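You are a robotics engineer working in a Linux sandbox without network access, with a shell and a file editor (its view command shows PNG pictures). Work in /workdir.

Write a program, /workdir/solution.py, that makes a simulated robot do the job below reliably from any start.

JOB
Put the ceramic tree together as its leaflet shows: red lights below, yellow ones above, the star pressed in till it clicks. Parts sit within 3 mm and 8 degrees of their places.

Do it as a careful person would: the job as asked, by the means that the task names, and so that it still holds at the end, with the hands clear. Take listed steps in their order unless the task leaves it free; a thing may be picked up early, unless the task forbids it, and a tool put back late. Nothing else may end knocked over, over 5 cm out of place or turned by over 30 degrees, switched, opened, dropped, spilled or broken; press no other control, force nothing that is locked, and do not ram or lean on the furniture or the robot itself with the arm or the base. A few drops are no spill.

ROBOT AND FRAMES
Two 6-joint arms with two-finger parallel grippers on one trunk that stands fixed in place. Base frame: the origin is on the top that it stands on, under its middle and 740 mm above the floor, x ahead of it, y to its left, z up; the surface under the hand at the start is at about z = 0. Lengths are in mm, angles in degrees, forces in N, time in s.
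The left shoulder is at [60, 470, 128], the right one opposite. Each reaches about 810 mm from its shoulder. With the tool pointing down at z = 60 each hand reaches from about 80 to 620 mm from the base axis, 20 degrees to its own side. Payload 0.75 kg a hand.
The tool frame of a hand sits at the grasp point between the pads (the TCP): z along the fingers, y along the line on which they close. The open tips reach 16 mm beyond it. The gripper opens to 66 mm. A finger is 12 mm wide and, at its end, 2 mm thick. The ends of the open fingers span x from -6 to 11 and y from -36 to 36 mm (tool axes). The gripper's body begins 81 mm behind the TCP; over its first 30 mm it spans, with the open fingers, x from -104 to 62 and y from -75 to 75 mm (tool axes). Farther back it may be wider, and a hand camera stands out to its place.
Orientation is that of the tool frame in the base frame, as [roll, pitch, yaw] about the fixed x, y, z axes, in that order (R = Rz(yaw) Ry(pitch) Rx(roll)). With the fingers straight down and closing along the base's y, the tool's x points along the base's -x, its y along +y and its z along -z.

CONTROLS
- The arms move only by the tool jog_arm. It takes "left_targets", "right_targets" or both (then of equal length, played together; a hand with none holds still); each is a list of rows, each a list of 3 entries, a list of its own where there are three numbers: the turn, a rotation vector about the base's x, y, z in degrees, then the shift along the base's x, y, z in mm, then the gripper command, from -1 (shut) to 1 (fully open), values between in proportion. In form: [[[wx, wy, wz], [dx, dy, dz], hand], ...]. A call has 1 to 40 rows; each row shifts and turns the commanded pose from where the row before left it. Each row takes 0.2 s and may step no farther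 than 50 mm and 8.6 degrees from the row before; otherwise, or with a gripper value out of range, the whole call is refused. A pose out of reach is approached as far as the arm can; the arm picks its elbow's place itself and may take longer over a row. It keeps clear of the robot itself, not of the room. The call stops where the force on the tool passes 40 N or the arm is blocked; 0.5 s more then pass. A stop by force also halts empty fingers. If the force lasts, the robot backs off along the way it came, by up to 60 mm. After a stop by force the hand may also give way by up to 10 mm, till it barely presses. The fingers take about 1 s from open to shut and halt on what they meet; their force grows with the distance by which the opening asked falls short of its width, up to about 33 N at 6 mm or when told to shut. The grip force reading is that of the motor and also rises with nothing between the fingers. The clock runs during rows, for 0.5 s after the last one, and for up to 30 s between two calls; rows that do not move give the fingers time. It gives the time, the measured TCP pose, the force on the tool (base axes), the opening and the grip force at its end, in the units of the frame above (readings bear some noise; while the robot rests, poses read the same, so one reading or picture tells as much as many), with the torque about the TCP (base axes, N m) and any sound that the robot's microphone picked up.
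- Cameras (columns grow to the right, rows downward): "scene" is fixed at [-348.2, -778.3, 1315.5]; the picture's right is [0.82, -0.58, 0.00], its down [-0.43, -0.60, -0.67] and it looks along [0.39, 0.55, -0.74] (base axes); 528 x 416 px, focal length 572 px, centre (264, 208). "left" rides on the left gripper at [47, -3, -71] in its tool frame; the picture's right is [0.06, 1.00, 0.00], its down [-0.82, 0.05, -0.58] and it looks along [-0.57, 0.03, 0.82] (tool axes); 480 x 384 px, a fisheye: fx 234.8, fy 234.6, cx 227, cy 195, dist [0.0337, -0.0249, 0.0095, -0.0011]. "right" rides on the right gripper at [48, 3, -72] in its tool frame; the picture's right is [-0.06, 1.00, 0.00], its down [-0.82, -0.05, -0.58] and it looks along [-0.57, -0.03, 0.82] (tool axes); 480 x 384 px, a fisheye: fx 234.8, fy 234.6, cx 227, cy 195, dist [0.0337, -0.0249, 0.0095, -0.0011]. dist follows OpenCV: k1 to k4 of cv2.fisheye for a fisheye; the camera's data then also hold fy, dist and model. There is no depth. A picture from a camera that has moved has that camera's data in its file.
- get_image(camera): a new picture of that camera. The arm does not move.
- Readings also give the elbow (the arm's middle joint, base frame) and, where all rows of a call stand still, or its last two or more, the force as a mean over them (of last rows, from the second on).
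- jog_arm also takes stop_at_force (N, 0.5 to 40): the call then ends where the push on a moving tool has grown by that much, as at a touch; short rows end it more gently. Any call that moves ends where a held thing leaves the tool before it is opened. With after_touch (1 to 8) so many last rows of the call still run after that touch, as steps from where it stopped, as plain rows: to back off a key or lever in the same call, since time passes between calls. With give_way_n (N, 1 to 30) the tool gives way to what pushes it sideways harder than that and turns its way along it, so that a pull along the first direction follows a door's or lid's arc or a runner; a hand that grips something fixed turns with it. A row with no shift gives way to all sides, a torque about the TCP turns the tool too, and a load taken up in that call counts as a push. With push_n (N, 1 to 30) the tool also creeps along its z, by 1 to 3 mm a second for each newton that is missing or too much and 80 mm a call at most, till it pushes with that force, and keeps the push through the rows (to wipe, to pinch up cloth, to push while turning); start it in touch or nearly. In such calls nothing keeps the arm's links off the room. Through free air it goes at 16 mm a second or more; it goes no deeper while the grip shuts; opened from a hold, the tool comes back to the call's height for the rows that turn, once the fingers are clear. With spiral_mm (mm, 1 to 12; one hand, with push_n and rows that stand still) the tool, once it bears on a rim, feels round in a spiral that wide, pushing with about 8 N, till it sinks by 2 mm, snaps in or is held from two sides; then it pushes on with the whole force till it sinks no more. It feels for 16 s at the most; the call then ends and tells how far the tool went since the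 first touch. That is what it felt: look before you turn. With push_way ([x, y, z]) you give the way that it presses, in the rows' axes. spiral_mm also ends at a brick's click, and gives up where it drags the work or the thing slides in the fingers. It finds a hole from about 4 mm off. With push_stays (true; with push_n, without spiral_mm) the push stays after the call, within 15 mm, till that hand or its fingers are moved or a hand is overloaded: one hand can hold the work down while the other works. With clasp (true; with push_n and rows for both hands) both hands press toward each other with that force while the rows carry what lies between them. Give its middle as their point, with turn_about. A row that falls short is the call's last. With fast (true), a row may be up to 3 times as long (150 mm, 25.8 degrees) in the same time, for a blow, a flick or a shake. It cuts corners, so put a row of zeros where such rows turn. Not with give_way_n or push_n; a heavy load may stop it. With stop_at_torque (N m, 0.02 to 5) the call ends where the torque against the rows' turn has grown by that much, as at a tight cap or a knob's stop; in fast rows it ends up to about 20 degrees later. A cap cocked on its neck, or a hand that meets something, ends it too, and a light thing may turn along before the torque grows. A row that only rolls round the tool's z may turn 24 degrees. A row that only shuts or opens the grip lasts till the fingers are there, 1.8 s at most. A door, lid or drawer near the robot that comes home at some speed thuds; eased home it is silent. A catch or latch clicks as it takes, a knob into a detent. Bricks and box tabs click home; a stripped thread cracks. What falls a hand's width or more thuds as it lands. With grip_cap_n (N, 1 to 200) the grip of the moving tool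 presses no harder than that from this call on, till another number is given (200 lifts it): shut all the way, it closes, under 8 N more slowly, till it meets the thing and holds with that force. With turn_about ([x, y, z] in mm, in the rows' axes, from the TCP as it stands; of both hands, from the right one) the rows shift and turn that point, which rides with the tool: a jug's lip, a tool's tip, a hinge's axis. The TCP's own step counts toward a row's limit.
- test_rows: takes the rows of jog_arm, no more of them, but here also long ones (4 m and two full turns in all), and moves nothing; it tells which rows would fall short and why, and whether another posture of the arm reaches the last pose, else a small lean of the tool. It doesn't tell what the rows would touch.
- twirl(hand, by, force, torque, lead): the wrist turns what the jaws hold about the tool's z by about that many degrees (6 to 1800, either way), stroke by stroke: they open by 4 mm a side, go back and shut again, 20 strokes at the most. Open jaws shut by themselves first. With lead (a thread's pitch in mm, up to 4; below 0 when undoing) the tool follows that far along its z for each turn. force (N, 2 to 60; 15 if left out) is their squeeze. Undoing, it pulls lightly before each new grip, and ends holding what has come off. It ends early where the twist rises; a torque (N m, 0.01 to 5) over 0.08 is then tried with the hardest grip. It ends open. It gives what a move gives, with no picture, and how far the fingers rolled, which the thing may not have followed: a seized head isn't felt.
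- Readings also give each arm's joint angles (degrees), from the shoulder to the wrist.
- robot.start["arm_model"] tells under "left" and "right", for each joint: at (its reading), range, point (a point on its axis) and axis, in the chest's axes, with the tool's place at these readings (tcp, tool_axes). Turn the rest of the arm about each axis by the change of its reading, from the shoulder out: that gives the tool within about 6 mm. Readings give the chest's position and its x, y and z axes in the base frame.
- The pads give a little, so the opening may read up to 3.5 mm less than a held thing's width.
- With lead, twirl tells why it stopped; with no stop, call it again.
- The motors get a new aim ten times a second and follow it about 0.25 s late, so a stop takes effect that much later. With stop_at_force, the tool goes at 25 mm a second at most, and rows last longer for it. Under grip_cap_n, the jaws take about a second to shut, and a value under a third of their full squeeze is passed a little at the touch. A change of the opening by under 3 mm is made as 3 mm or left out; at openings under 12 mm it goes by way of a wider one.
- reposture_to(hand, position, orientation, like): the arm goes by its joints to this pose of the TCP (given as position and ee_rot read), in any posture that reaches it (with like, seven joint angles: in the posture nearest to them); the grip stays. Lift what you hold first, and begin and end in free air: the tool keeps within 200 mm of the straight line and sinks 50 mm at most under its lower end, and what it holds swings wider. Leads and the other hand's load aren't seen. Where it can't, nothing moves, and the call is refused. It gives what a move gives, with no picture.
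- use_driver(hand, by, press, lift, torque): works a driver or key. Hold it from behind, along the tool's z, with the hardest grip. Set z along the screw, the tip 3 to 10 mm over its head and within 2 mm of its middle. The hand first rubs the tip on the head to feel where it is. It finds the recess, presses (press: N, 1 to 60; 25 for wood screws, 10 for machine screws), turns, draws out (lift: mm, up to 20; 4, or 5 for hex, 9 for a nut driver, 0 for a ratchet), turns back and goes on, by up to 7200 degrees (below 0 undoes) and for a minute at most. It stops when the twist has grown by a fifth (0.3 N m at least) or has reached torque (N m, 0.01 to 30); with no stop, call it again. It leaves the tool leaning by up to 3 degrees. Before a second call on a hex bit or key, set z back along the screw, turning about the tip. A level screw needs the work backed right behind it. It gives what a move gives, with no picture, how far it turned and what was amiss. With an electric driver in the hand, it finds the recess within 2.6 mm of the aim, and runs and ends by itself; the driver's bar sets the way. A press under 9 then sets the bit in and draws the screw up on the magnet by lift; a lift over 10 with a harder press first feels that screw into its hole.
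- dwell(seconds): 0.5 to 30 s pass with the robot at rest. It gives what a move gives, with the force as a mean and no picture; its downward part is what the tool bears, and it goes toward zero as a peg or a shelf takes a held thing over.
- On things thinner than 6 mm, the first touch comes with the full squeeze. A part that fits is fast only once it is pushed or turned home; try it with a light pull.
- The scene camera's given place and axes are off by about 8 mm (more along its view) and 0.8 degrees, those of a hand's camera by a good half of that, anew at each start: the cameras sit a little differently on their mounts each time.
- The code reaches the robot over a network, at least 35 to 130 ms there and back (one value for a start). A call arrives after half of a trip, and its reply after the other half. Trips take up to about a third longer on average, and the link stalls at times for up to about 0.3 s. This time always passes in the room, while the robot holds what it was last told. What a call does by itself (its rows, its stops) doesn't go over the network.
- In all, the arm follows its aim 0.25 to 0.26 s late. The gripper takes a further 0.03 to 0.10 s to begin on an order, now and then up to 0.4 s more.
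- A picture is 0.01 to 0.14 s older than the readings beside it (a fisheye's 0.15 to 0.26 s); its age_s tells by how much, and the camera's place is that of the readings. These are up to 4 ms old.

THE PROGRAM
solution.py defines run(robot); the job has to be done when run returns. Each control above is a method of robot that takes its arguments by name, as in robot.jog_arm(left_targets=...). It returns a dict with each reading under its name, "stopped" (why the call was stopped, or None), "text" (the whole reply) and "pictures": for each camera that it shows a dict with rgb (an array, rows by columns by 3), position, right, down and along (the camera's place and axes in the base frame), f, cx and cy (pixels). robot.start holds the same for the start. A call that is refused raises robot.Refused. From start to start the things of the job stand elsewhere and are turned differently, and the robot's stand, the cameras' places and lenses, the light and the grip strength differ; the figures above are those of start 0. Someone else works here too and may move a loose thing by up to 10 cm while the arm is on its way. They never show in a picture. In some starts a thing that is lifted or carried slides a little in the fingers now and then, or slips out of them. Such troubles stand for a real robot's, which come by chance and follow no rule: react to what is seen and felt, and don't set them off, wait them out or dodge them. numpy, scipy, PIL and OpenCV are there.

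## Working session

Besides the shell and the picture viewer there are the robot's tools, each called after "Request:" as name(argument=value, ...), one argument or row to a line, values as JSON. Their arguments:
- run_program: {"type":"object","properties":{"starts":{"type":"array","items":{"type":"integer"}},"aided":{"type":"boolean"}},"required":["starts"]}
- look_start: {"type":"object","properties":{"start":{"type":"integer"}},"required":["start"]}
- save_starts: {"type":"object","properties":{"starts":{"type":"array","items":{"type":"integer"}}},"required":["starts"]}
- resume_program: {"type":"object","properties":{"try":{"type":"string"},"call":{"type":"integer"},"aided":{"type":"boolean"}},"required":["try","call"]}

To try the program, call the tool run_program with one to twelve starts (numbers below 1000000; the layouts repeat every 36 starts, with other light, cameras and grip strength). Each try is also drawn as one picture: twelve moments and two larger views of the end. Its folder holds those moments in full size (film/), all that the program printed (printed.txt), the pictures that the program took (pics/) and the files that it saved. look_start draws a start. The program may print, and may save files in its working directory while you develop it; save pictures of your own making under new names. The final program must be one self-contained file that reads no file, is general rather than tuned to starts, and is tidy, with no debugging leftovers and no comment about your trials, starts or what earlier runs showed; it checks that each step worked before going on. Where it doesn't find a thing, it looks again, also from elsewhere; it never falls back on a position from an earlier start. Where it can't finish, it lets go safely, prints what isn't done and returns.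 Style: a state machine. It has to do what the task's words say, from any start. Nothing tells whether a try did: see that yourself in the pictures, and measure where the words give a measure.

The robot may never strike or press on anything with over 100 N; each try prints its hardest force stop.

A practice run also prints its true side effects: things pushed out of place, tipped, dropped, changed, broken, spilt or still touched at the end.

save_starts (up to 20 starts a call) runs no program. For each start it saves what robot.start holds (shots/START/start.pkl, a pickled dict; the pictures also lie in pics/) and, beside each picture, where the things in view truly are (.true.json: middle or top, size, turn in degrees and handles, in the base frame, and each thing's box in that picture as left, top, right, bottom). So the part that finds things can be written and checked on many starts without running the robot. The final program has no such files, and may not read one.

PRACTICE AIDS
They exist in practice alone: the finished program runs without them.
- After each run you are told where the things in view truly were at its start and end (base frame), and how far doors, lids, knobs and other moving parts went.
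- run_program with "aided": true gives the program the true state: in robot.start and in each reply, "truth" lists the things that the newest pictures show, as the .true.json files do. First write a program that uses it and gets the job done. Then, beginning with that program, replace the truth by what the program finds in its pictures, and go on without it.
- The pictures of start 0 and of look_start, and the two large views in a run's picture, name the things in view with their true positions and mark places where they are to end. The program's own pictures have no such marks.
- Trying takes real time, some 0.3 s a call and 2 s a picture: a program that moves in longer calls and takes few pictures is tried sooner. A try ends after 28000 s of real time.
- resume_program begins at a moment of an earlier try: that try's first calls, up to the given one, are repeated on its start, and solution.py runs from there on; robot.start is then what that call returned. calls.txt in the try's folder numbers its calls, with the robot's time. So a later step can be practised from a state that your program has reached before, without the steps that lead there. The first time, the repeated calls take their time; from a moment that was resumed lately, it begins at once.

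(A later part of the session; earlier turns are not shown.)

View /workdir/tmp/a1.png

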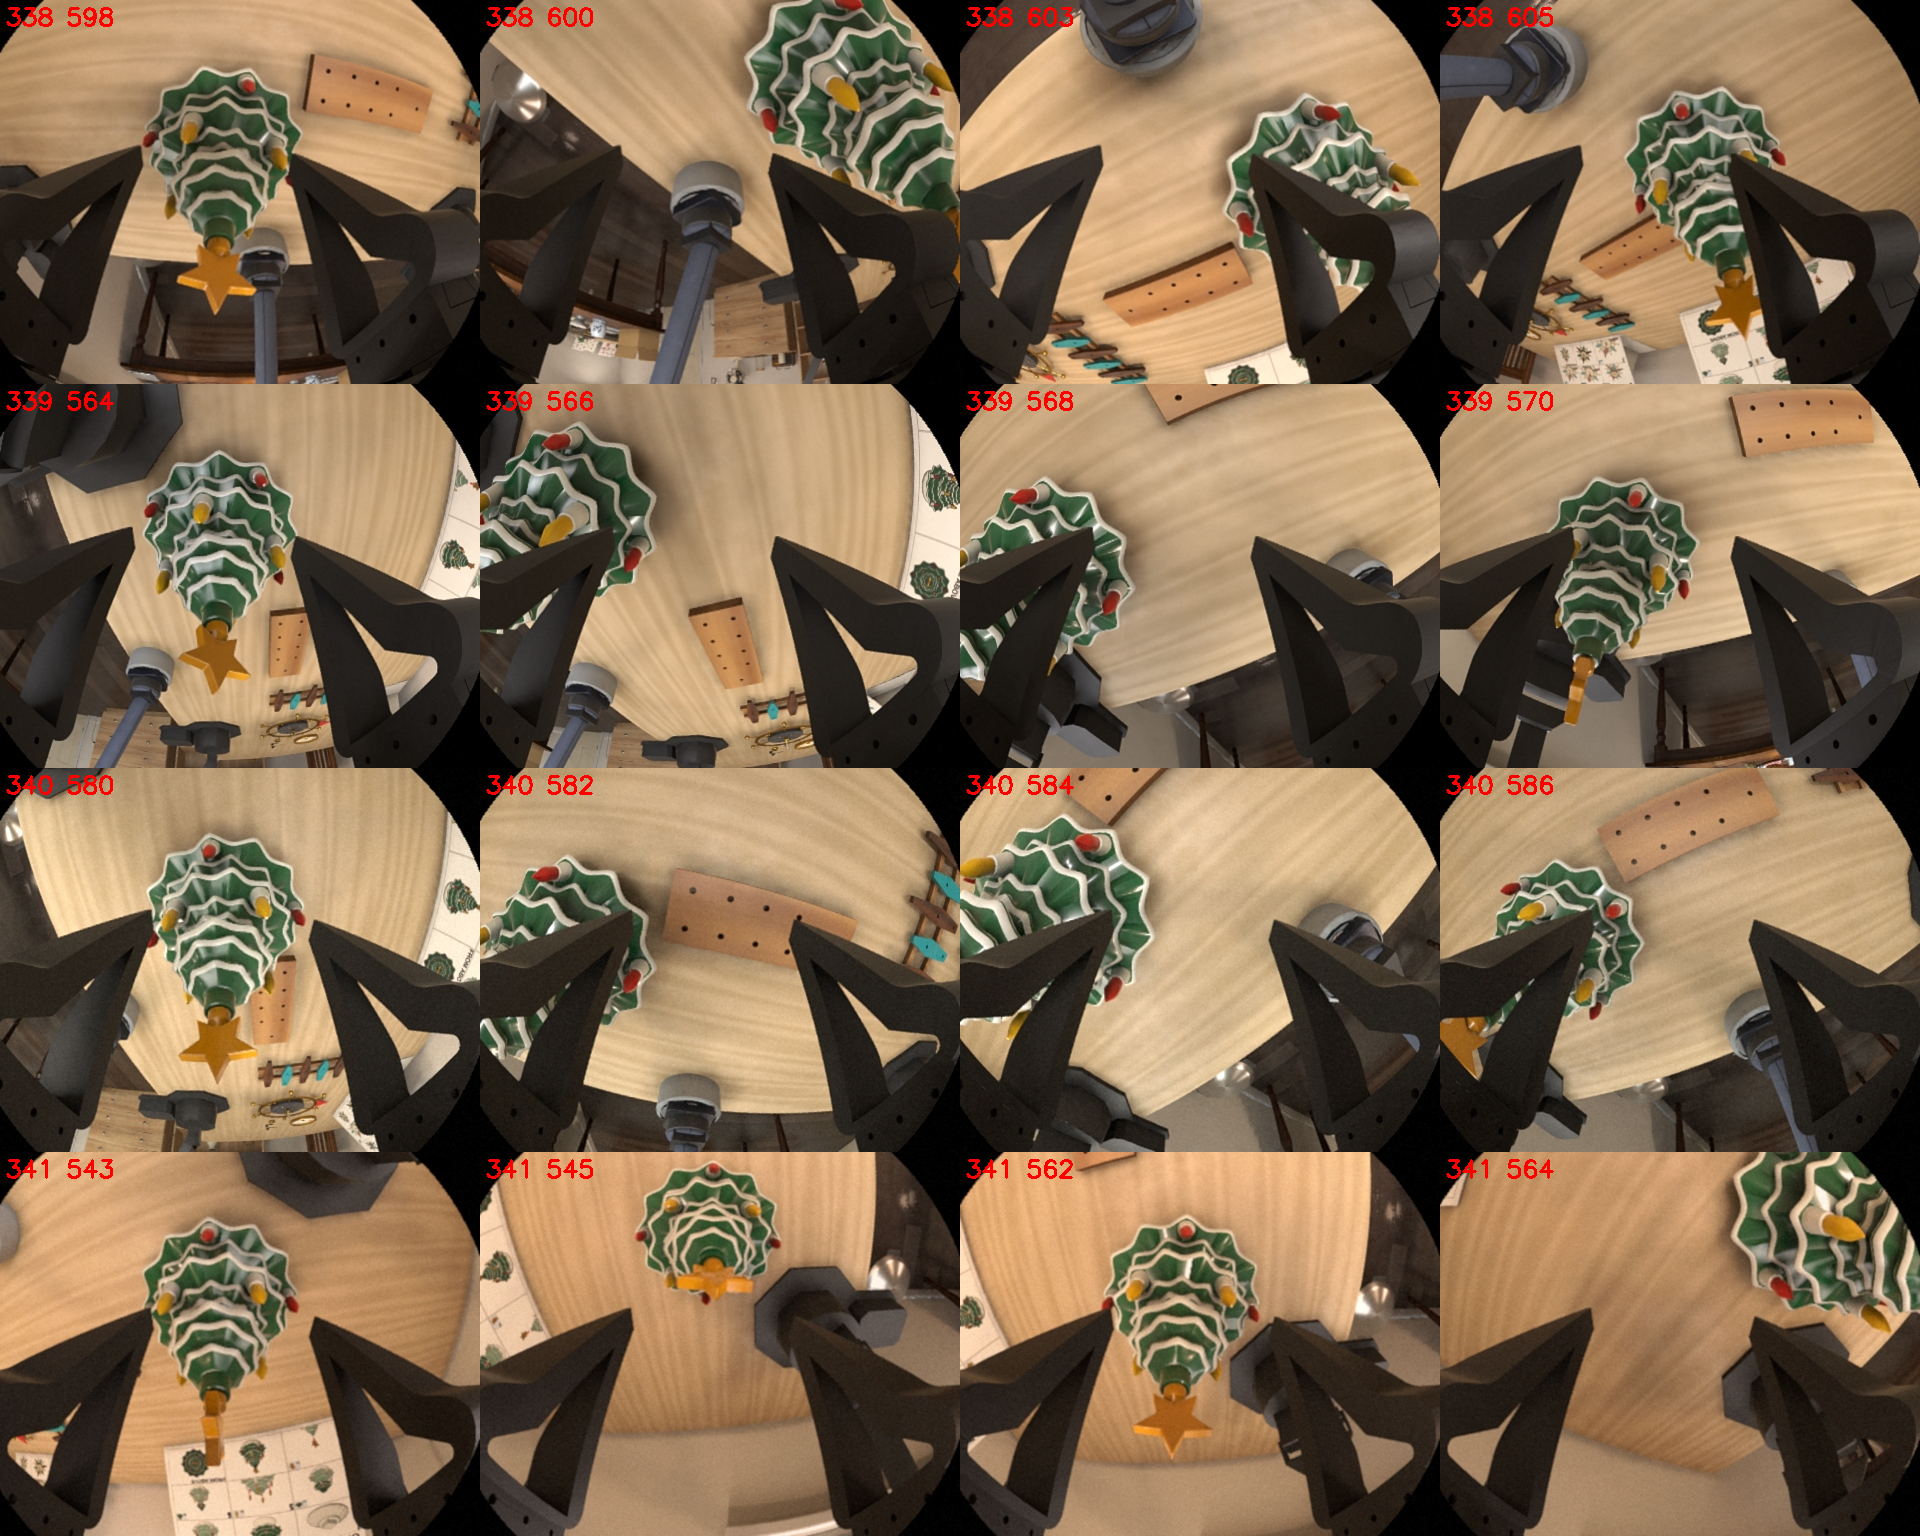

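View /workdir/tmp/a2.png

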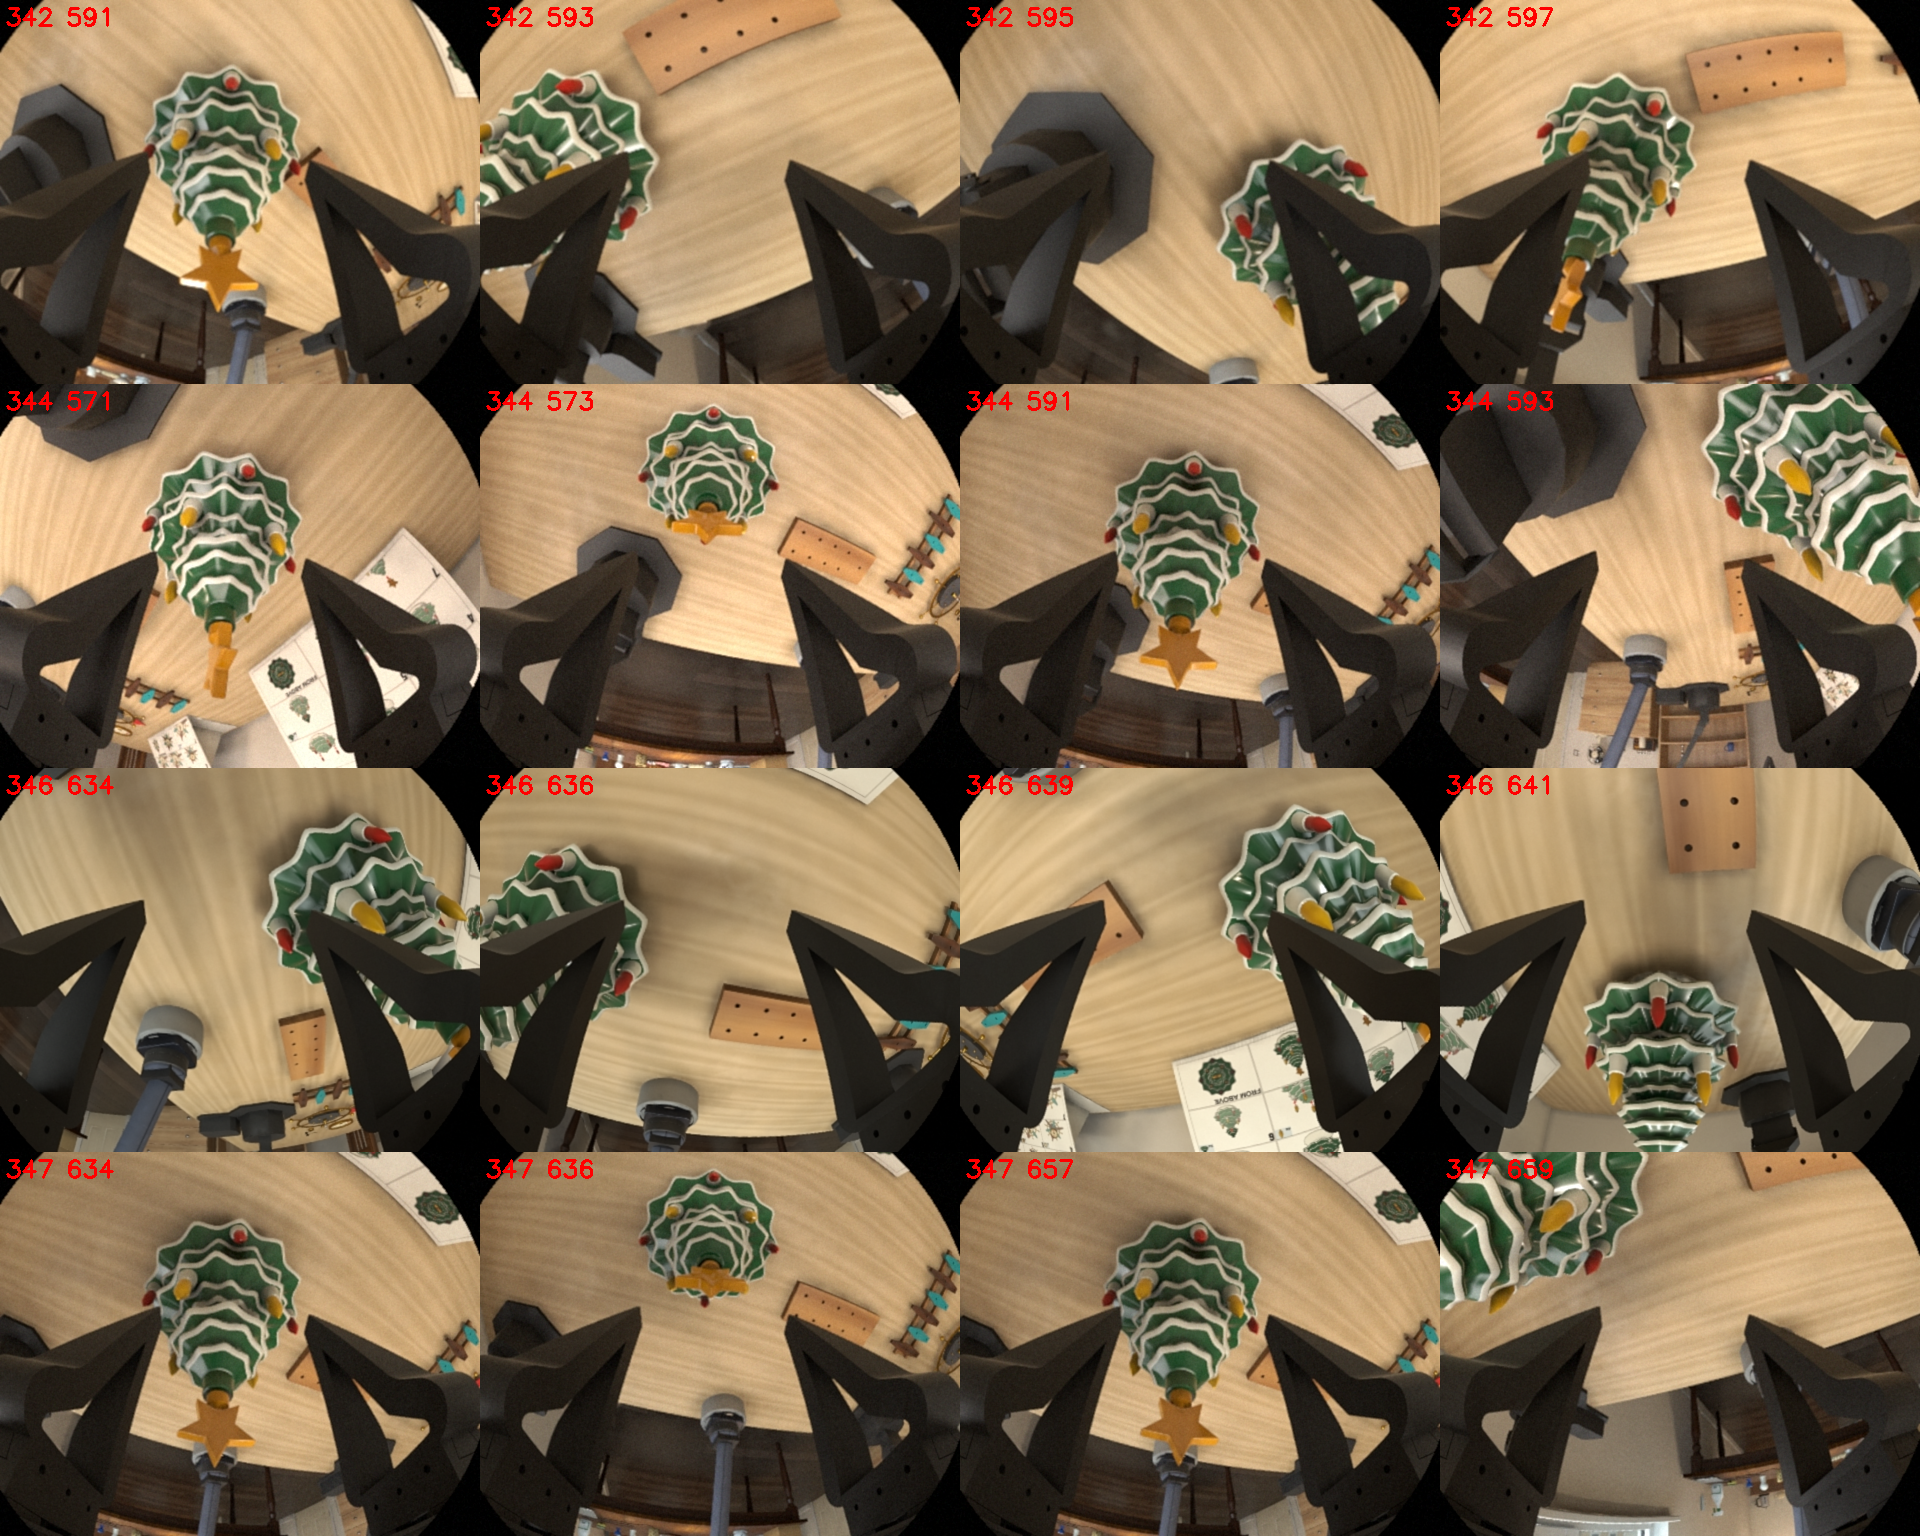

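Request:
run_program(
  starts=[348,349,350,351,352,353,354,355,356,357,358,371],
)

```text
start 348: the program ran to its end; ended at 1102 s after 605 calls; force stops 0; side effects: none; picture: runs/049_start348/film.png
truly, at the start (base frame, mm): tree base middle [313.0, 174.0, 26.0], turned -114.0 degrees; large tree tier middle [372.0, 428.0, 33.0], turned 21.0 degrees; red peg light middle [433.0, 89.0, 19.0], turned -2.0 degrees; red peg light middle [155.0, 86.0, 19.0], turned -177.0 degrees; red peg light middle [390.0, -168.0, 19.0], turned -79.0 degrees; red peg light middle [387.0, -234.0, 19.0], turned 51.0 degrees; medium tree tier middle [455.0, -42.0, 31.0], turned -33.0 degrees; yellow peg light middle [497.0, 129.0, 19.0], turned -5.0 degrees; yellow peg light middle [162.0, 6.0, 19.0], turned -131.0 degrees; yellow peg light middle [103.0, -91.0, 19.0], turned 26.0 degrees; yellow peg light middle [185.0, 64.0, 19.0], turned 60.0 degrees; small tree tier middle [489.0, 233.0, 30.0], turned 24.0 degrees; star middle [108.0, 23.0, 6.0], turned -18.0 degrees; peg block middle [290.0, -125.0, 8.0], turned -90.0 degrees; long brown ray middle [285.0, -366.0, 14.0], turned 88.0 degrees; short teal ray middle [332.0, -380.0, 14.0], turned 88.0 degrees
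truly, at the end (base frame, mm): tree base middle [313.0, 174.0, 26.0], turned -114.0 degrees; large tree tier middle [313.0, 174.0, 69.0], turned -24.0 degrees; red peg light middle [280.0, 102.0, 72.0], turned -141.0 degrees; red peg light middle [241.0, 207.0, 72.0], turned -162.0 degrees; red peg light middle [385.0, 141.0, 72.0], turned 163.0 degrees; red peg light middle [346.0, 246.0, 72.0], turned 58.0 degrees; medium tree tier middle [312.0, 174.0, 117.0], turned 65.0 degrees; yellow peg light middle [294.0, 223.0, 122.0], turned -81.0 degrees; yellow peg light middle [331.0, 124.0, 122.0], turned -31.0 degrees; yellow peg light middle [362.0, 192.0, 122.0], turned -4.0 degrees; yellow peg light middle [263.0, 155.0, 122.0], turned 121.0 degrees; small tree tier middle [312.0, 174.0, 162.0], turned -25.0 degrees; star middle [312.0, 174.0, 211.0], turned 65.0 degrees; short teal ray middle [332.0, -380.0, 14.0], turned 88.0 degrees; long brown ray middle [285.0, -366.0, 14.0], turned 88.0 degrees; long brown ray middle [379.0, -366.0, 14.0], turned 90.0 degrees
red light: the red light is not where it was
The tree is put together.

start 349: the program ran to its end; ended at 888 s after 510 calls; force stops 0; side effects: none; picture: runs/049_start349/film.png
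truly, at the start (base frame, mm): tree base middle [262.0, 217.0, 26.0], turned -100.0 degrees; large tree tier middle [307.0, 564.0, 33.0], turned 97.0 degrees; red peg light middle [189.0, 388.0, 19.0], turned -90.0 degrees; red peg light middle [335.0, 19.0, 19.0], turned -21.0 degrees; red peg light middle [318.0, -52.0, 19.0], turned 114.0 degrees; red peg light middle [407.0, -7.0, 19.0], turned 124.0 degrees; medium tree tier middle [433.0, 101.0, 31.0], turned 101.0 degrees; yellow peg light middle [303.0, 77.0, 19.0], turned -78.0 degrees; yellow peg light middle [101.0, -48.0, 19.0], turned 44.0 degrees; yellow peg light middle [370.0, 239.0, 19.0], turned 22.0 degrees; yellow peg light middle [261.0, -102.0, 19.0], turned 167.0 degrees; small tree tier middle [453.0, 347.0, 30.0], turned 174.0 degrees; star middle [128.0, -132.0, 6.0], turned 141.0 degrees; peg block middle [240.0, 25.0, 8.0], turned -90.0 degrees; long brown ray middle [329.0, -216.0, 14.0], turned 90.0 degrees; long brown ray middle [236.0, -216.0, 14.0], turned 88.0 degrees
truly, at the end (base frame, mm): large tree tier middle [263.0, 216.0, 69.0], turned 80.0 degrees; red peg light middle [276.0, 294.0, 72.0], turned -161.0 degrees; red peg light middle [341.0, 202.0, 72.0], turned 130.0 degrees; red peg light middle [185.0, 230.0, 72.0], turned 145.0 degrees; red peg light middle [248.0, 138.0, 72.0], turned 158.0 degrees; medium tree tier middle [263.0, 215.0, 117.0], turned 170.0 degrees; yellow peg light middle [307.0, 245.0, 122.0], turned -45.0 degrees; yellow peg light middle [233.0, 258.0, 122.0], turned 169.0 degrees; yellow peg light middle [293.0, 171.0, 122.0], turned -18.0 degrees; yellow peg light middle [220.0, 185.0, 122.0], turned -63.0 degrees; small tree tier middle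 [263.0, 215.0, 162.0], turned 169.0 degrees; star middle [263.0, 215.0, 211.0], turned 79.0 degrees; clock back middle [315.0, -480.0, 28.0], turned -90.0 degrees; clock dial middle [395.0, -715.0, 7.0], turned -115.0 degrees; clock leaflet middle [624.0, -510.0, 133.0], turned -90.0 degrees; short teal ray middle [282.0, -230.0, 14.0], turned 88.0 degrees
The tree is put together.

start 350: the program ran to its end; ended at 1266 s after 613 calls; force stops 0; side effects: none; picture: runs/049_start350/film.png
truly, at the start (base frame, mm): tree base middle [346.0, 71.0, 26.0], turned -86.0 degrees; large tree tier middle [266.0, 359.0, 33.0], turned -14.0 degrees; red peg light middle [209.0, -66.0, 19.0], turned 126.0 degrees; red peg light middle [191.0, 163.0, 19.0], turned 6.0 degrees; red peg light middle [199.0, 11.0, 19.0], turned -1.0 degrees; red peg light middle [268.0, -258.0, 19.0], turned -75.0 degrees; medium tree tier middle [440.0, -146.0, 31.0], turned -162.0 degrees; yellow peg light middle [384.0, 191.0, 19.0], turned 88.0 degrees; yellow peg light middle [435.0, 172.0, 19.0], turned -179.0 degrees; yellow peg light middle [265.0, 187.0, 19.0], turned 160.0 degrees; yellow peg light middle [497.0, 111.0, 19.0], turned -159.0 degrees; small tree tier middle [459.0, 268.0, 30.0], turned -154.0 degrees; star middle [136.0, 58.0, 6.0], turned 71.0 degrees; peg block middle [290.0, -125.0, 8.0], turned -90.0 degrees; tree leaflet middle [669.0, 27.0, 133.0], turned -89.0 degrees; long brown ray middle [286.0, -366.0, 14.0], turned 88.0 degrees
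truly, at the end (base frame, mm): tree base middle [346.0, 71.0, 26.0], turned -86.0 degrees; large tree tier middle [346.0, 71.0, 69.0], turned 5.0 degrees; red peg light middle [339.0, 149.0, 72.0], turned -112.0 degrees; red peg light middle [425.0, 78.0, 72.0], turned 42.0 degrees; red peg light middle [354.0, -8.0, 72.0], turned 50.0 degrees; red peg light middle [267.0, 63.0, 72.0], turned -160.0 degrees; medium tree tier middle [346.0, 71.0, 117.0], turned -85.0 degrees; yellow peg light middle [312.0, 31.0, 122.0], turned -104.0 degrees; yellow peg light middle [379.0, 112.0, 122.0], turned -140.0 degrees; yellow peg light middle [386.0, 38.0, 122.0], turned -26.0 degrees; yellow peg light middle [305.0, 105.0, 122.0], turned -102.0 degrees; small tree tier middle [345.0, 71.0, 162.0], turned -175.0 degrees; star middle [345.0, 71.0, 211.0], turned 95.0 degrees; short teal ray middle [332.0, -380.0, 14.0], turned 88.0 degrees; long brown ray middle [286.0, -366.0, 14.0], turned 88.0 degrees; long brown ray middle [379.0, -366.0, 14.0], turned 90.0 degrees
yellow light: the yellow light is not where it was
yellow light: cannot make out the medium tier under it
The tree is put together.

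start 351: the program ran to its end; ended at 958 s after 528 calls; force stops 0; side effects: none; picture: runs/049_start351/film.png
truly, at the start (base frame, mm): tree base middle [198.0, 112.0, 26.0], turned -145.0 degrees; large tree tier middle [232.0, 330.0, 33.0], turned 167.0 degrees; red peg light middle [282.0, -244.0, 19.0], turned 152.0 degrees; red peg light middle [451.0, 139.0, 19.0], turned 148.0 degrees; red peg light middle [151.0, -30.0, 19.0], turned 133.0 degrees; red peg light middle [354.0, 160.0, 19.0], turned -96.0 degrees; medium tree tier middle [469.0, -92.0, 31.0], turned 23.0 degrees; yellow peg light middle [542.0, 131.0, 19.0], turned -62.0 degrees; yellow peg light middle [85.0, -85.0, 19.0], turned 35.0 degrees; yellow peg light middle [441.0, 17.0, 19.0], turned -150.0 degrees; yellow peg light middle [337.0, 36.0, 19.0], turned -55.0 degrees; small tree tier middle [506.0, 299.0, 30.0], turned 113.0 degrees; star middle [374.0, -60.0, 6.0], turned -115.0 degrees; peg block middle [299.0, -102.0, 8.0], turned -90.0 degrees; long brown ray middle [285.0, -366.0, 14.0], turned 88.0 degrees; long brown ray middle [379.0, -366.0, 14.0], turned 90.0 degrees
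truly, at the end (base frame, mm): large tree tier middle [198.0, 112.0, 69.0], turned -56.0 degrees; red peg light middle [242.0, 46.0, 72.0], turned -158.0 degrees; red peg light middle [263.0, 156.0, 72.0], turned 9.0 degrees; red peg light middle [154.0, 178.0, 72.0], turned -100.0 degrees; red peg light middle [132.0, 68.0, 72.0], turned -81.0 degrees; medium tree tier middle [198.0, 113.0, 117.0], turned 35.0 degrees; yellow peg light middle [146.0, 122.0, 122.0], turned -77.0 degrees; yellow peg light middle [250.0, 103.0, 122.0], turned -22.0 degrees; yellow peg light middle [208.0, 164.0, 122.0], turned 145.0 degrees; yellow peg light middle [189.0, 61.0, 122.0], turned -53.0 degrees; small tree tier middle [198.0, 113.0, 162.0], turned -55.0 degrees; star middle [198.0, 113.0, 211.0], turned 35.0 degrees; short teal ray middle [332.0, -380.0, 14.0], turned 88.0 degrees; long brown ray middle [285.0, -366.0, 14.0], turned 88.0 degrees; clock back middle [365.0, -630.0, 28.0], turned -90.0 degrees; long brown ray middle [379.0, -366.0, 14.0], turned 90.0 degrees
The tree is put together.

start 352: the program ran to its end; ended at 1003 s after 553 calls; force stops 0; side effects: none; picture: runs/049_start352/film.png
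truly, at the start (base frame, mm): tree base middle [319.0, 193.0, 26.0], turned 103.0 degrees; large tree tier middle [395.0, 459.0, 33.0], turned -86.0 degrees; red peg light middle [229.0, -104.0, 19.0], turned -20.0 degrees; red peg light middle [361.0, -160.0, 19.0], turned 14.0 degrees; red peg light middle [366.0, -218.0, 19.0], turned 67.0 degrees; red peg light middle [445.0, -21.0, 19.0], turned -57.0 degrees; medium tree tier middle [486.0, 80.0, 31.0], turned 80.0 degrees; yellow peg light middle [106.0, -73.0, 19.0], turned 69.0 degrees; yellow peg light middle [197.0, 233.0, 19.0], turned -40.0 degrees; yellow peg light middle [281.0, 54.0, 19.0], turned 83.0 degrees; yellow peg light middle [503.0, -24.0, 19.0], turned -134.0 degrees; small tree tier middle [471.0, 292.0, 30.0], turned 59.0 degrees; star middle [386.0, -34.0, 6.0], turned -14.0 degrees; peg block middle [290.0, -75.0, 8.0], turned -90.0 degrees; tree leaflet middle [674.0, 130.0, 133.0], turned -90.0 degrees; long brown ray middle [286.0, -316.0, 14.0], turned 88.0 degrees
truly, at the end (base frame, mm): tree base middle [319.0, 193.0, 26.0], turned 103.0 degrees; large tree tier middle [319.0, 193.0, 69.0], turned -167.0 degrees; red peg light middle [396.0, 211.0, 72.0], turned 172.0 degrees; red peg light middle [301.0, 271.0, 72.0], turned 4.0 degrees; red peg light middle [337.0, 117.0, 72.0], turned 44.0 degrees; medium tree tier middle [318.0, 194.0, 117.0], turned 104.0 degrees; yellow peg light middle [291.0, 149.0, 122.0], turned 35.0 degrees; yellow peg light middle [363.0, 166.0, 122.0], turned -41.0 degrees; yellow peg light middle [346.0, 239.0, 122.0], turned 151.0 degrees; small tree tier middle [318.0, 193.0, 162.0], turned 14.0 degrees; star middle [318.0, 193.0, 211.0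], turned -167.0 degrees; clock back middle [366.0, -580.0, 28.0], turned -90.0 degrees; short teal ray middle [332.0, -330.0, 14.0], turned 88.0 degrees; long brown ray middle [286.0, -316.0, 14.0], turned 88.0 degrees; long brown ray middle [379.0, -316.0, 14.0], turned 90.0 degrees; short teal ray middle [426.0, -330.0, 14.0], turned 90.0 degrees
The tree is put together.

start 353: the program ran to its end; ended at 982 s after 564 calls; force stops 0; side effects: none; picture: runs/049_start353/film.png
truly, at the start (base frame, mm): tree base middle [266.0, 290.0, 26.0], turned 80.0 degrees; large tree tier middle [402.0, 575.0, 33.0], turned -49.0 degrees; red peg light middle [193.0, -6.0, 19.0], turned -176.0 degrees; red peg light middle [519.0, 185.0, 19.0], turned 132.0 degrees; red peg light middle [141.0, 115.0, 19.0], turned 6.0 degrees; red peg light middle [208.0, 58.0, 19.0], turned -26.0 degrees; medium tree tier middle [465.0, 74.0, 31.0], turned -159.0 degrees; yellow peg light middle [463.0, 223.0, 19.0], turned -128.0 degrees; yellow peg light middle [268.0, 152.0, 19.0], turned 34.0 degrees; yellow peg light middle [320.0, 162.0, 19.0], turned 69.0 degrees; yellow peg light middle [387.0, -32.0, 19.0], turned 56.0 degrees; small tree tier middle [417.0, 349.0, 30.0], turned -15.0 degrees; star middle [443.0, -99.0, 6.0], turned 145.0 degrees; peg block middle [290.0, 25.0, 8.0], turned -90.0 degrees; long brown ray middle [379.0, -216.0, 14.0], turned 90.0 degrees; long brown ray middle [285.0, -216.0, 14.0], turned 88.0 degrees
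truly, at the end (base frame, mm): large tree tier middle [265.0, 289.0, 69.0], turned -100.0 degrees; red peg light middle [187.0, 303.0, 72.0], turned 176.0 degrees; red peg light middle [251.0, 211.0, 72.0], turned -136.0 degrees; red peg light middle [343.0, 275.0, 72.0], turned 104.0 degrees; red peg light middle [279.0, 367.0, 72.0], turned -127.0 degrees; medium tree tier middle [265.0, 290.0, 117.0], turned -10.0 degrees; yellow peg light middle [294.0, 246.0, 122.0], turned -22.0 degrees; yellow peg light middle [234.0, 333.0, 122.0], turned -109.0 degrees; yellow peg light middle [308.0, 320.0, 122.0], turned -137.0 degrees; yellow peg light middle [221.0, 260.0, 122.0], turned 103.0 degrees; small tree tier middle [264.0, 290.0, 162.0], turned -100.0 degrees; star middle [264.0, 290.0, 211.0], turned 79.0 degrees; clock back middle [365.0, -480.0, 28.0], turned -90.0 degrees; short teal ray middle [332.0, -230.0, 14.0], turned 88.0 degrees; clock dial middle [445.0, -715.0, 7.0], turned -115.0 degrees; long brown ray middle [285.0, -216.0, 14.0], turned 88.0 degrees
The tree is put together.

start 354: the program ran to its end; ended at 955 s after 530 calls; force stops 0; side effects: none; picture: runs/049_start354/film.png
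truly, at the start (base frame, mm): tree base middle [236.0, 205.0, 26.0], turned -133.0 degrees; large tree tier middle [311.0, 472.0, 33.0], turned -150.0 degrees; red peg light middle [157.0, 24.0, 19.0], turned -21.0 degrees; red peg light middle [408.0, -94.0, 19.0], turned 15.0 degrees; red peg light middle [161.0, 73.0, 19.0], turned -155.0 degrees; red peg light middle [336.0, 25.0, 19.0], turned 15.0 degrees; medium tree tier middle [438.0, 40.0, 31.0], turned -109.0 degrees; yellow peg light middle [379.0, 187.0, 19.0], turned 111.0 degrees; yellow peg light middle [266.0, 87.0, 19.0], turned -151.0 degrees; yellow peg light middle [410.0, -136.0, 19.0], turned -172.0 degrees; yellow peg light middle [501.0, 202.0, 19.0], turned -33.0 degrees; small tree tier middle [488.0, 281.0, 30.0], turned -29.0 degrees; star middle [187.0, -183.0, 6.0], turned -17.0 degrees; peg block middle [290.0, -25.0, 8.0], turned -90.0 degrees; long brown ray middle [286.0, -266.0, 14.0], turned 88.0 degrees; short teal ray middle [332.0, -280.0, 14.0], turned 88.0 degrees
truly, at the end (base frame, mm): large tree tier middle [236.0, 204.0, 69.0], turned 46.0 degrees; red peg light middle [294.0, 151.0, 72.0], turned -129.0 degrees; red peg light middle [182.0, 148.0, 72.0], turned 108.0 degrees; red peg light middle [291.0, 262.0, 72.0], turned 142.0 degrees; red peg light middle [179.0, 259.0, 72.0], turned -31.0 degrees; medium tree tier middle [236.0, 204.0, 117.0], turned -43.0 degrees; yellow peg light middle [183.0, 203.0, 122.0], turned -95.0 degrees; yellow peg light middle [234.0, 257.0, 122.0], turned 44.0 degrees; yellow peg light middle [238.0, 151.0, 122.0], turned -10.0 degrees; yellow peg light middle [289.0, 207.0, 122.0], turned 73.0 degrees; small tree tier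 middle [236.0, 205.0, 162.0], turned -133.0 degrees; star middle [236.0, 205.0, 211.0], turned 137.0 degrees; clock back middle [365.0, -530.0, 28.0], turned -90.0 degrees; short teal ray middle [332.0, -280.0, 14.0], turned 88.0 degrees; long brown ray middle [286.0, -266.0, 14.0], turned 88.0 degrees; long brown ray middle [379.0, -266.0, 14.0], turned 90.0 degrees
The tree is put together.

start 355: the program ran to its end; ended at 861 s after 507 calls; force stops 0; side effects: none; picture: runs/049_start355/film.png
truly, at the start (base frame, mm): tree base middle [377.0, 267.0, 26.0], turned -85.0 degrees; large tree tier middle [245.0, 630.0, 33.0], turned -9.0 degrees; red peg light middle [211.0, 61.0, 19.0], turned 155.0 degrees; red peg light middle [205.0, 6.0, 19.0], turned 75.0 degrees; red peg light middle [228.0, 220.0, 19.0], turned 111.0 degrees; red peg light middle [552.0, 282.0, 19.0], turned 87.0 degrees; medium tree tier middle [434.0, 55.0, 31.0], turned -113.0 degrees; yellow peg light middle [236.0, 301.0, 19.0], turned -38.0 degrees; yellow peg light middle [504.0, 320.0, 19.0], turned 100.0 degrees; yellow peg light middle [184.0, 363.0, 19.0], turned -141.0 degrees; small tree tier middle [422.0, 480.0, 30.0], turned 124.0 degrees; star middle [143.0, 231.0, 6.0], turned -117.0 degrees; peg block middle [290.0, 75.0, 8.0], turned -90.0 degrees; long brown ray middle [285.0, -166.0, 14.0], turned 88.0 degrees; short teal ray middle [332.0, -180.0, 14.0], turned 88.0 degrees; long brown ray middle [379.0, -166.0, 14.0], turned 90.0 degrees
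truly, at the end (base frame, mm): tree base middle [377.0, 267.0, 26.0], turned -85.0 degrees; large tree tier middle [376.0, 268.0, 69.0], turned -85.0 degrees; red peg light middle [455.0, 275.0, 72.0], turned -8.0 degrees; red peg light middle [384.0, 189.0, 72.0], turned 115.0 degrees; red peg light middle [369.0, 347.0, 72.0], turned -129.0 degrees; medium tree tier middle [376.0, 268.0, 117.0], turned -175.0 degrees; yellow peg light middle [410.0, 308.0, 122.0], turned 175.0 degrees; yellow peg light middle [335.0, 301.0, 122.0], turned 157.0 degrees; yellow peg light middle [417.0, 234.0, 122.0], turned -155.0 degrees; small tree tier middle [375.0, 268.0, 162.0], turned 95.0 degrees; star middle [375.0, 268.0, 211.0], turned 6.0 degrees; clock back middle [365.0, -430.0, 28.0], turned -90.0 degrees; clock dial middle [445.0, -665.0, 7.0], turned -115.0 degrees; clock leaflet middle [674.0, -460.0, 133.0], turned -90.0 degrees; short teal ray middle [332.0, -180.0, 14.0], turned 88.0 degrees; long brown ray middle [285.0, -166.0, 14.0], turned 88.0 degrees
large tier: it has swung in the fingers
The tree is put together.

start 356: the program ran to its end; ended at 1558 s after 878 calls; force stops 0; side effects: none; picture: runs/049_start356/film.png
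truly, at the start (base frame, mm): tree base middle [263.0, 136.0, 26.0], turned 25.0 degrees; large tree tier middle [312.0, 468.0, 33.0], turned 100.0 degrees; red peg light middle [257.0, -207.0, 19.0], turned 51.0 degrees; red peg light middle [373.0, 135.0, 19.0], turned 171.0 degrees; red peg light middle [164.0, -163.0, 19.0], turned -175.0 degrees; red peg light middle [85.0, 100.0, 19.0], turned -99.0 degrees; medium tree tier middle [386.0, -47.0, 31.0], turned 75.0 degrees; yellow peg light middle [473.0, 181.0, 19.0], turned -33.0 degrees; yellow peg light middle [437.0, 136.0, 19.0], turned -1.0 degrees; yellow peg light middle [331.0, 316.0, 19.0], turned 167.0 degrees; yellow peg light middle [456.0, 70.0, 19.0], turned 102.0 degrees; small tree tier middle [452.0, 258.0, 30.0], turned -68.0 degrees; star middle [77.0, -195.0, 6.0], turned 73.0 degrees; peg block middle [240.0, -75.0, 8.0], turned -90.0 degrees; tree leaflet middle [624.0, 130.0, 133.0], turned -90.0 degrees; long brown ray middle [329.0, -316.0, 14.0], turned 90.0 degrees
truly, at the end (base frame, mm): tree base middle [263.0, 135.0, 26.0], turned 25.0 degrees; large tree tier middle [264.0, 135.0, 69.0], turned -65.0 degrees; red peg light middle [298.0, 63.0, 72.0], turned 49.0 degrees; red peg light middle [231.0, 207.0, 72.0], turned -87.0 degrees; red peg light middle [193.0, 102.0, 72.0], turned -142.0 degrees; red peg light middle [336.0, 168.0, 72.0], turned 153.0 degrees; medium tree tier middle [265.0, 135.0, 117.0], turned 25.0 degrees; yellow peg light middle [314.0, 116.0, 122.0], turned 69.0 degrees; yellow peg light middle [246.0, 85.0, 122.0], turned -1.0 degrees; yellow peg light middle [215.0, 153.0, 122.0], turned -99.0 degrees; yellow peg light middle [284.0, 184.0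, 122.0], turned 76.0 degrees; small tree tier middle [266.0, 134.0, 162.0], turned -155.0 degrees; star middle [270.0, 135.0, 209.0], turned -149.0 degrees; clock back middle [315.0, -580.0, 28.0], turned -90.0 degrees; short teal ray middle [282.0, -330.0, 14.0], turned 88.0 degrees; long brown ray middle [329.0, -316.0, 14.0], turned 90.0 degrees
medium tier: the medium tier is not where it was
star: it has not clicked
star: it has not clicked
star: it has not clicked
star: it has not clicked
star: it has not clicked
star: it has not clicked
star: it has not clicked
star: it has not clicked
star: it has not clicked
star: it has not clicked
star: it has not clicked
star: it has not clicked
star: it has not clicked
star: it has not clicked
star: it has not clicked
Not done: star not pressed in.

start 357: the program ran to its end; ended at 1198 s after 724 calls; force stops 0; side effects: none; picture: runs/049_start357/film.png
truly, at the start (base frame, mm): tree base middle [393.0, 201.0, 26.0], turned 78.0 degrees; large tree tier middle [167.0, 258.0, 33.0], turned 110.0 degrees; red peg light middle [380.0, 96.0, 19.0], turned 54.0 degrees; red peg light middle [134.0, -138.0, 19.0], turned 114.0 degrees; red peg light middle [274.0, 1.0, 6.0], turned -5.0 degrees; red peg light middle [352.0, -180.0, 19.0], turned 31.0 degrees; medium tree tier middle [377.0, -19.0, 31.0], turned 8.0 degrees; yellow peg light middle [166.0, 18.0, 19.0], turned 20.0 degrees; yellow peg light middle [425.0, 85.0, 19.0], turned -123.0 degrees; yellow peg light middle [284.0, 121.0, 19.0], turned -160.0 degrees; yellow peg light middle [304.0, -133.0, 19.0], turned -35.0 degrees; small tree tier middle [355.0, 359.0, 30.0], turned -65.0 degrees; star middle [448.0, -133.0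, 6.0], turned -102.0 degrees; peg block middle [234.0, -122.0, 8.0], turned -95.0 degrees; long brown ray middle [329.0, -316.0, 14.0], turned 90.0 degrees; tree leaflet middle [599.0, 154.0, 133.0], turned -90.0 degrees
truly, at the end (base frame, mm): tree base middle [405.0, 259.0, 26.0], turned 79.0 degrees; large tree tier middle [405.0, 260.0, 69.0], turned 170.0 degrees; red peg light middle [391.0, 182.0, 72.0], turned 116.0 degrees; red peg light middle [483.0, 246.0, 72.0], turned 174.0 degrees; red peg light middle [328.0, 273.0, 72.0], turned 101.0 degrees; medium tree tier middle [405.0, 259.0, 117.0], turned 79.0 degrees; yellow peg light middle [435.0, 215.0, 122.0], turned 137.0 degrees; yellow peg light middle [449.0, 289.0, 122.0], turned 72.0 degrees; yellow peg light middle [376.0, 303.0, 122.0], turned 148.0 degrees; yellow peg light middle [362.0, 229.0, 122.0], turned 44.0 degrees; small tree tier middle [406.0, 260.0, 162.0], turned -101.0 degrees; star middle [406.0, 260.0, 211.0], turned 79.0 degrees; clock back middle [315.0, -580.0, 28.0], turned -90.0 degrees; short teal ray middle [282.0, -330.0, 14.0], turned 88.0 degrees; long brown ray middle [329.0, -316.0, 14.0], turned 90.0 degrees; short teal ray middle [376.0, -330.0, 14.0], turned 90.0 degrees
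red light: it has not stayed in its socket
red light: the stem missed the socket
yellow light: the stem missed the socket
The tree is put together.

start 358: the program ran to its end; ended at 937 s after 525 calls; force stops 0; side effects: none; picture: runs/049_start358/film.png
truly, at the start (base frame, mm): tree base middle [340.0, 114.0, 26.0], turned -90.0 degrees; large tree tier middle [264.0, 347.0, 33.0], turned 9.0 degrees; red peg light middle [436.0, -6.0, 19.0], turned -37.0 degrees; red peg light middle [186.0, 112.0, 19.0], turned -84.0 degrees; red peg light middle [221.0, 93.0, 19.0], turned -133.0 degrees; red peg light middle [567.0, -184.0, 19.0], turned -163.0 degrees; medium tree tier middle [452.0, -102.0, 31.0], turned -89.0 degrees; yellow peg light middle [177.0, -204.0, 19.0], turned 75.0 degrees; yellow peg light middle [462.0, 137.0, 19.0], turned 121.0 degrees; yellow peg light middle [465.0, -263.0, 19.0], turned 52.0 degrees; yellow peg light middle [361.0, -202.0, 6.0], turned 91.0 degrees; small tree tier middle [495.0, 287.0, 30.0], turned 56.0 degrees; star middle [124.0, -13.0, 6.0], turned -95.0 degrees; peg block middle [290.0, -125.0, 8.0], turned -90.0 degrees; long brown ray middle [286.0, -366.0, 14.0], turned 88.0 degrees; long brown ray middle [379.0, -366.0, 14.0], turned 90.0 degrees
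truly, at the end (base frame, mm): tree base middle [340.0, 114.0, 26.0], turned -90.0 degrees; large tree tier middle [340.0, 113.0, 69.0], turned 0.0 degrees; red peg light middle [340.0, 192.0, 72.0], turned -49.0 degrees; red peg light middle [419.0, 113.0, 72.0], turned -71.0 degrees; red peg light middle [339.0, 35.0, 72.0], turned -79.0 degrees; red peg light middle [260.0, 114.0, 72.0], turned 160.0 degrees; medium tree tier middle [339.0, 114.0, 117.0], turned 0.0 degrees; yellow peg light middle [377.0, 151.0, 122.0], turned 17.0 degrees; yellow peg light middle [302.0, 152.0, 122.0], turned -149.0 degrees; yellow peg light middle [301.0, 77.0, 122.0], turned -161.0 degrees; yellow peg light middle [376.0, 76.0, 122.0], turned -85.0 degrees; small tree tier middle [339.0, 114.0, 162.0], turned -90.0 degrees; star middle [339.0, 114.0, 211.0], turned -1.0 degrees; short teal ray middle [332.0, -380.0, 14.0], turned 88.0 degrees; long brown ray middle [286.0, -366.0, 14.0], turned 88.0 degrees; clock back middle [366.0, -630.0, 28.0], turned -90.0 degrees
The tree is put together.

start 371: the program ran to its end; ended at 932 s after 560 calls; force stops 0; side effects: none; picture: runs/049_start371/film.png
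truly, at the start (base frame, mm): tree base middle [286.0, 254.0, 26.0], turned -90.0 degrees; large tree tier middle [267.0, 445.0, 33.0], turned 166.0 degrees; red peg light middle [378.0, 130.0, 19.0], turned 18.0 degrees; red peg light middle [500.0, 212.0, 19.0], turned -164.0 degrees; red peg light middle [198.0, 151.0, 19.0], turned -34.0 degrees; red peg light middle [444.0, -4.0, 19.0], turned -171.0 degrees; medium tree tier middle [468.0, 107.0, 31.0], turned -92.0 degrees; yellow peg light middle [502.0, -57.0, 19.0], turned 10.0 degrees; yellow peg light middle [492.0, 3.0, 19.0], turned 74.0 degrees; yellow peg light middle [217.0, -38.0, 19.0], turned 40.0 degrees; yellow peg light middle [217.0, 94.0, 19.0], turned -153.0 degrees; small tree tier middle [471.0, 390.0, 30.0], turned -45.0 degrees; star middle [386.0, -80.0, 6.0], turned 89.0 degrees; peg block middle [290.0, 25.0, 8.0], turned -90.0 degrees; long brown ray middle [285.0, -216.0, 14.0], turned 88.0 degrees; short teal ray middle [332.0, -230.0, 14.0], turned 88.0 degrees
truly, at the end (base frame, mm): large tree tier middle [286.0, 254.0, 69.0], turned 0.0 degrees; red peg light middle [365.0, 254.0, 72.0], turned -154.0 degrees; red peg light middle [207.0, 254.0, 72.0], turned 116.0 degrees; red peg light middle [286.0, 333.0, 72.0], turned -123.0 degrees; red peg light middle [285.0, 175.0, 72.0], turned -43.0 degrees; medium tree tier middle [285.0, 254.0, 117.0], turned -1.0 degrees; yellow peg light middle [323.0, 291.0, 122.0], turned -74.0 degrees; yellow peg light middle [249.0, 292.0, 122.0], turned 84.0 degrees; yellow peg light middle [323.0, 216.0, 122.0], turned -147.0 degrees; yellow peg light middle [247.0, 217.0, 122.0], turned -109.0 degrees; small tree tier middle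 [285.0, 253.0, 162.0], turned -1.0 degrees; star middle [285.0, 253.0, 211.0], turned 180.0 degrees; clock back middle [365.0, -480.0, 28.0], turned -90.0 degrees; short teal ray middle [332.0, -230.0, 14.0], turned 88.0 degrees; clock dial middle [445.0, -715.0, 7.0], turned -115.0 degrees; long brown ray middle [285.0, -216.0, 14.0], turned 88.0 degrees
yellow light: cannot tell how it lies in the fingers
The tree is put together.
```

View /workdir/runs/049_start356/film.png

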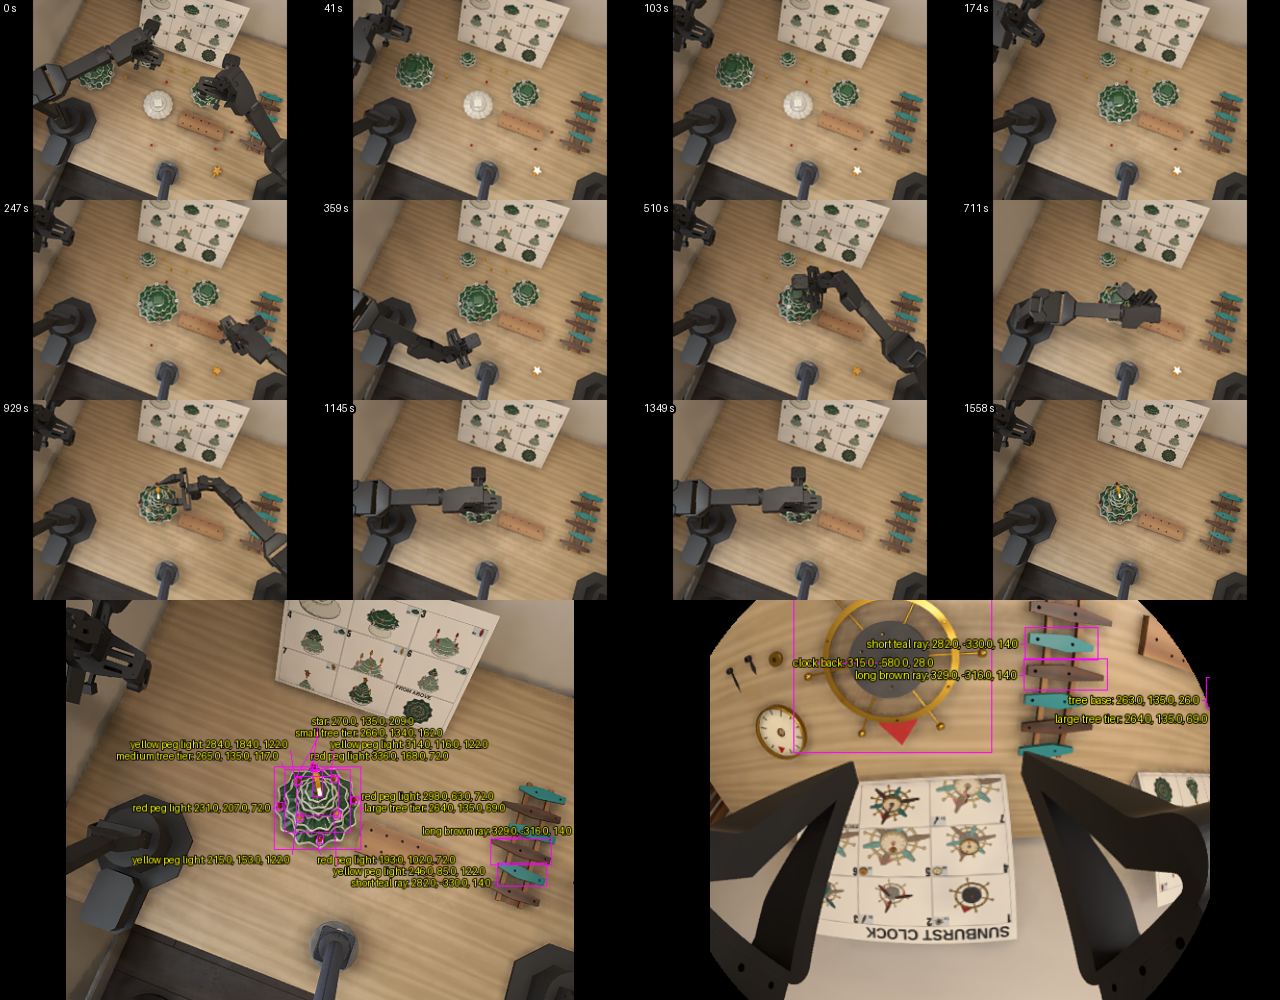

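```bash
cd /workdir && cp solution.py solution_048_049.py && ls runs/049_start356/pics | grep png | tail -75 | tr '\n' ' '; cat sheet.py; grep -n "def \|^class " src/h_job.py
```

```text
345_left.png 355_left.png 358_left.png 361_left.png 369_left.png 371_left.png 373_left.png 377_left.png 380_left.png 382_left.png 394_left.png 396_left.png 399_left.png 406_left.png 409_left.png 412_left.png 417_left.png 419_left.png 421_left.png 431_left.png 436_left.png 439_left.png 451_left.png 455_left.png 456_left.png 460_left.png 462_left.png 464_left.png 467_left.png 469_left.png 471_left.png 474_left.png 484_left.png 488_left.png 490_left.png 506_left.png 510_right.png 513_right.png 523_right.png 526_right.png 529_right.png 536_right.png 538_right.png 540_right.png 545_right.png 549_left.png 551_left.png 575_left.png 577_left.png 600_left.png 603_left.png 626_left.png 628_left.png 652_left.png 654_left.png 678_left.png 680_left.png 703_left.png 705_left.png 730_left.png 732_left.png 755_left.png 758_left.png 781_left.png 783_left.png 807_left.png 809_left.png 832_left.png 834_left.png 860_left.png 862_left.png 885_left.png 887_left.png 911_left.png 913_left.png import sys,glob,cv2,numpy as np
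d=sys.argv[1]; t=[]
for k in sys.argv[2:]:
    p=glob.glob(f'runs/{d}/pics/{int(k):03d}_*.png')[0]
    im=cv2.imread(p); cv2.putText(im,p.split('/')[-1][:5],(5,25),0,0.8,(0,0,255),2); t.append(im)
while len(t)%4: t.append(0*t[0])
cv2.imwrite('tmp/a.png',np.vstack([np.hstack(t[i:i+4]) for i in range(0,len(t),4)]))
5:class Step:
8:    def __init__(self, shape, carrier, socket=None):
15:def leaflet_steps():
22:class Plan(NamedTuple):
33:class Builder:
49:    def __init__(self, robot):
56:    def run(self):
67:    def survey(self):
90:    def choose(self):
116:    def search(self):
136:    def inspect(self):
149:    def grasp(self):
173:    def deliver(self):
179:    def set_down(self):
200:    def stack(self):
222:    def insert(self):
254:    def check(self):
272:    def press(self):
304:    def review(self):
319:    def recover(self):
342:    def give_up(self):
353:    def finish(self):
371:    def carrier(self):
374:    def planner(self, without=None):
377:    def in_the_way(self):
379:        def caught(part):
386:    def seats(self):
391:    def seats_for(self, part):
395:    def nearest_seat(self, pose):
398:    def seated(self, part):
402:    def best_seat(self):
409:    def plan_for(self, part):
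434:    def use(self, arm):
441:    def park(self, arm, inward=0):
445:    def travel(self, tool):
448:    def hover_over_socket(self):
463:    def lower_load(self):
469:    def let_go(self):
476:    def lose_load(self):
493:    def look(self, measure_load=fit_load):
510:    def move(self, part, pose):
520:    def confirm(self, part, views):
527:    def find_loose(self, view, shape):
536:    def locate(self, part):
562:    def missing(self, pegs, view):
580:def run(robot):
```

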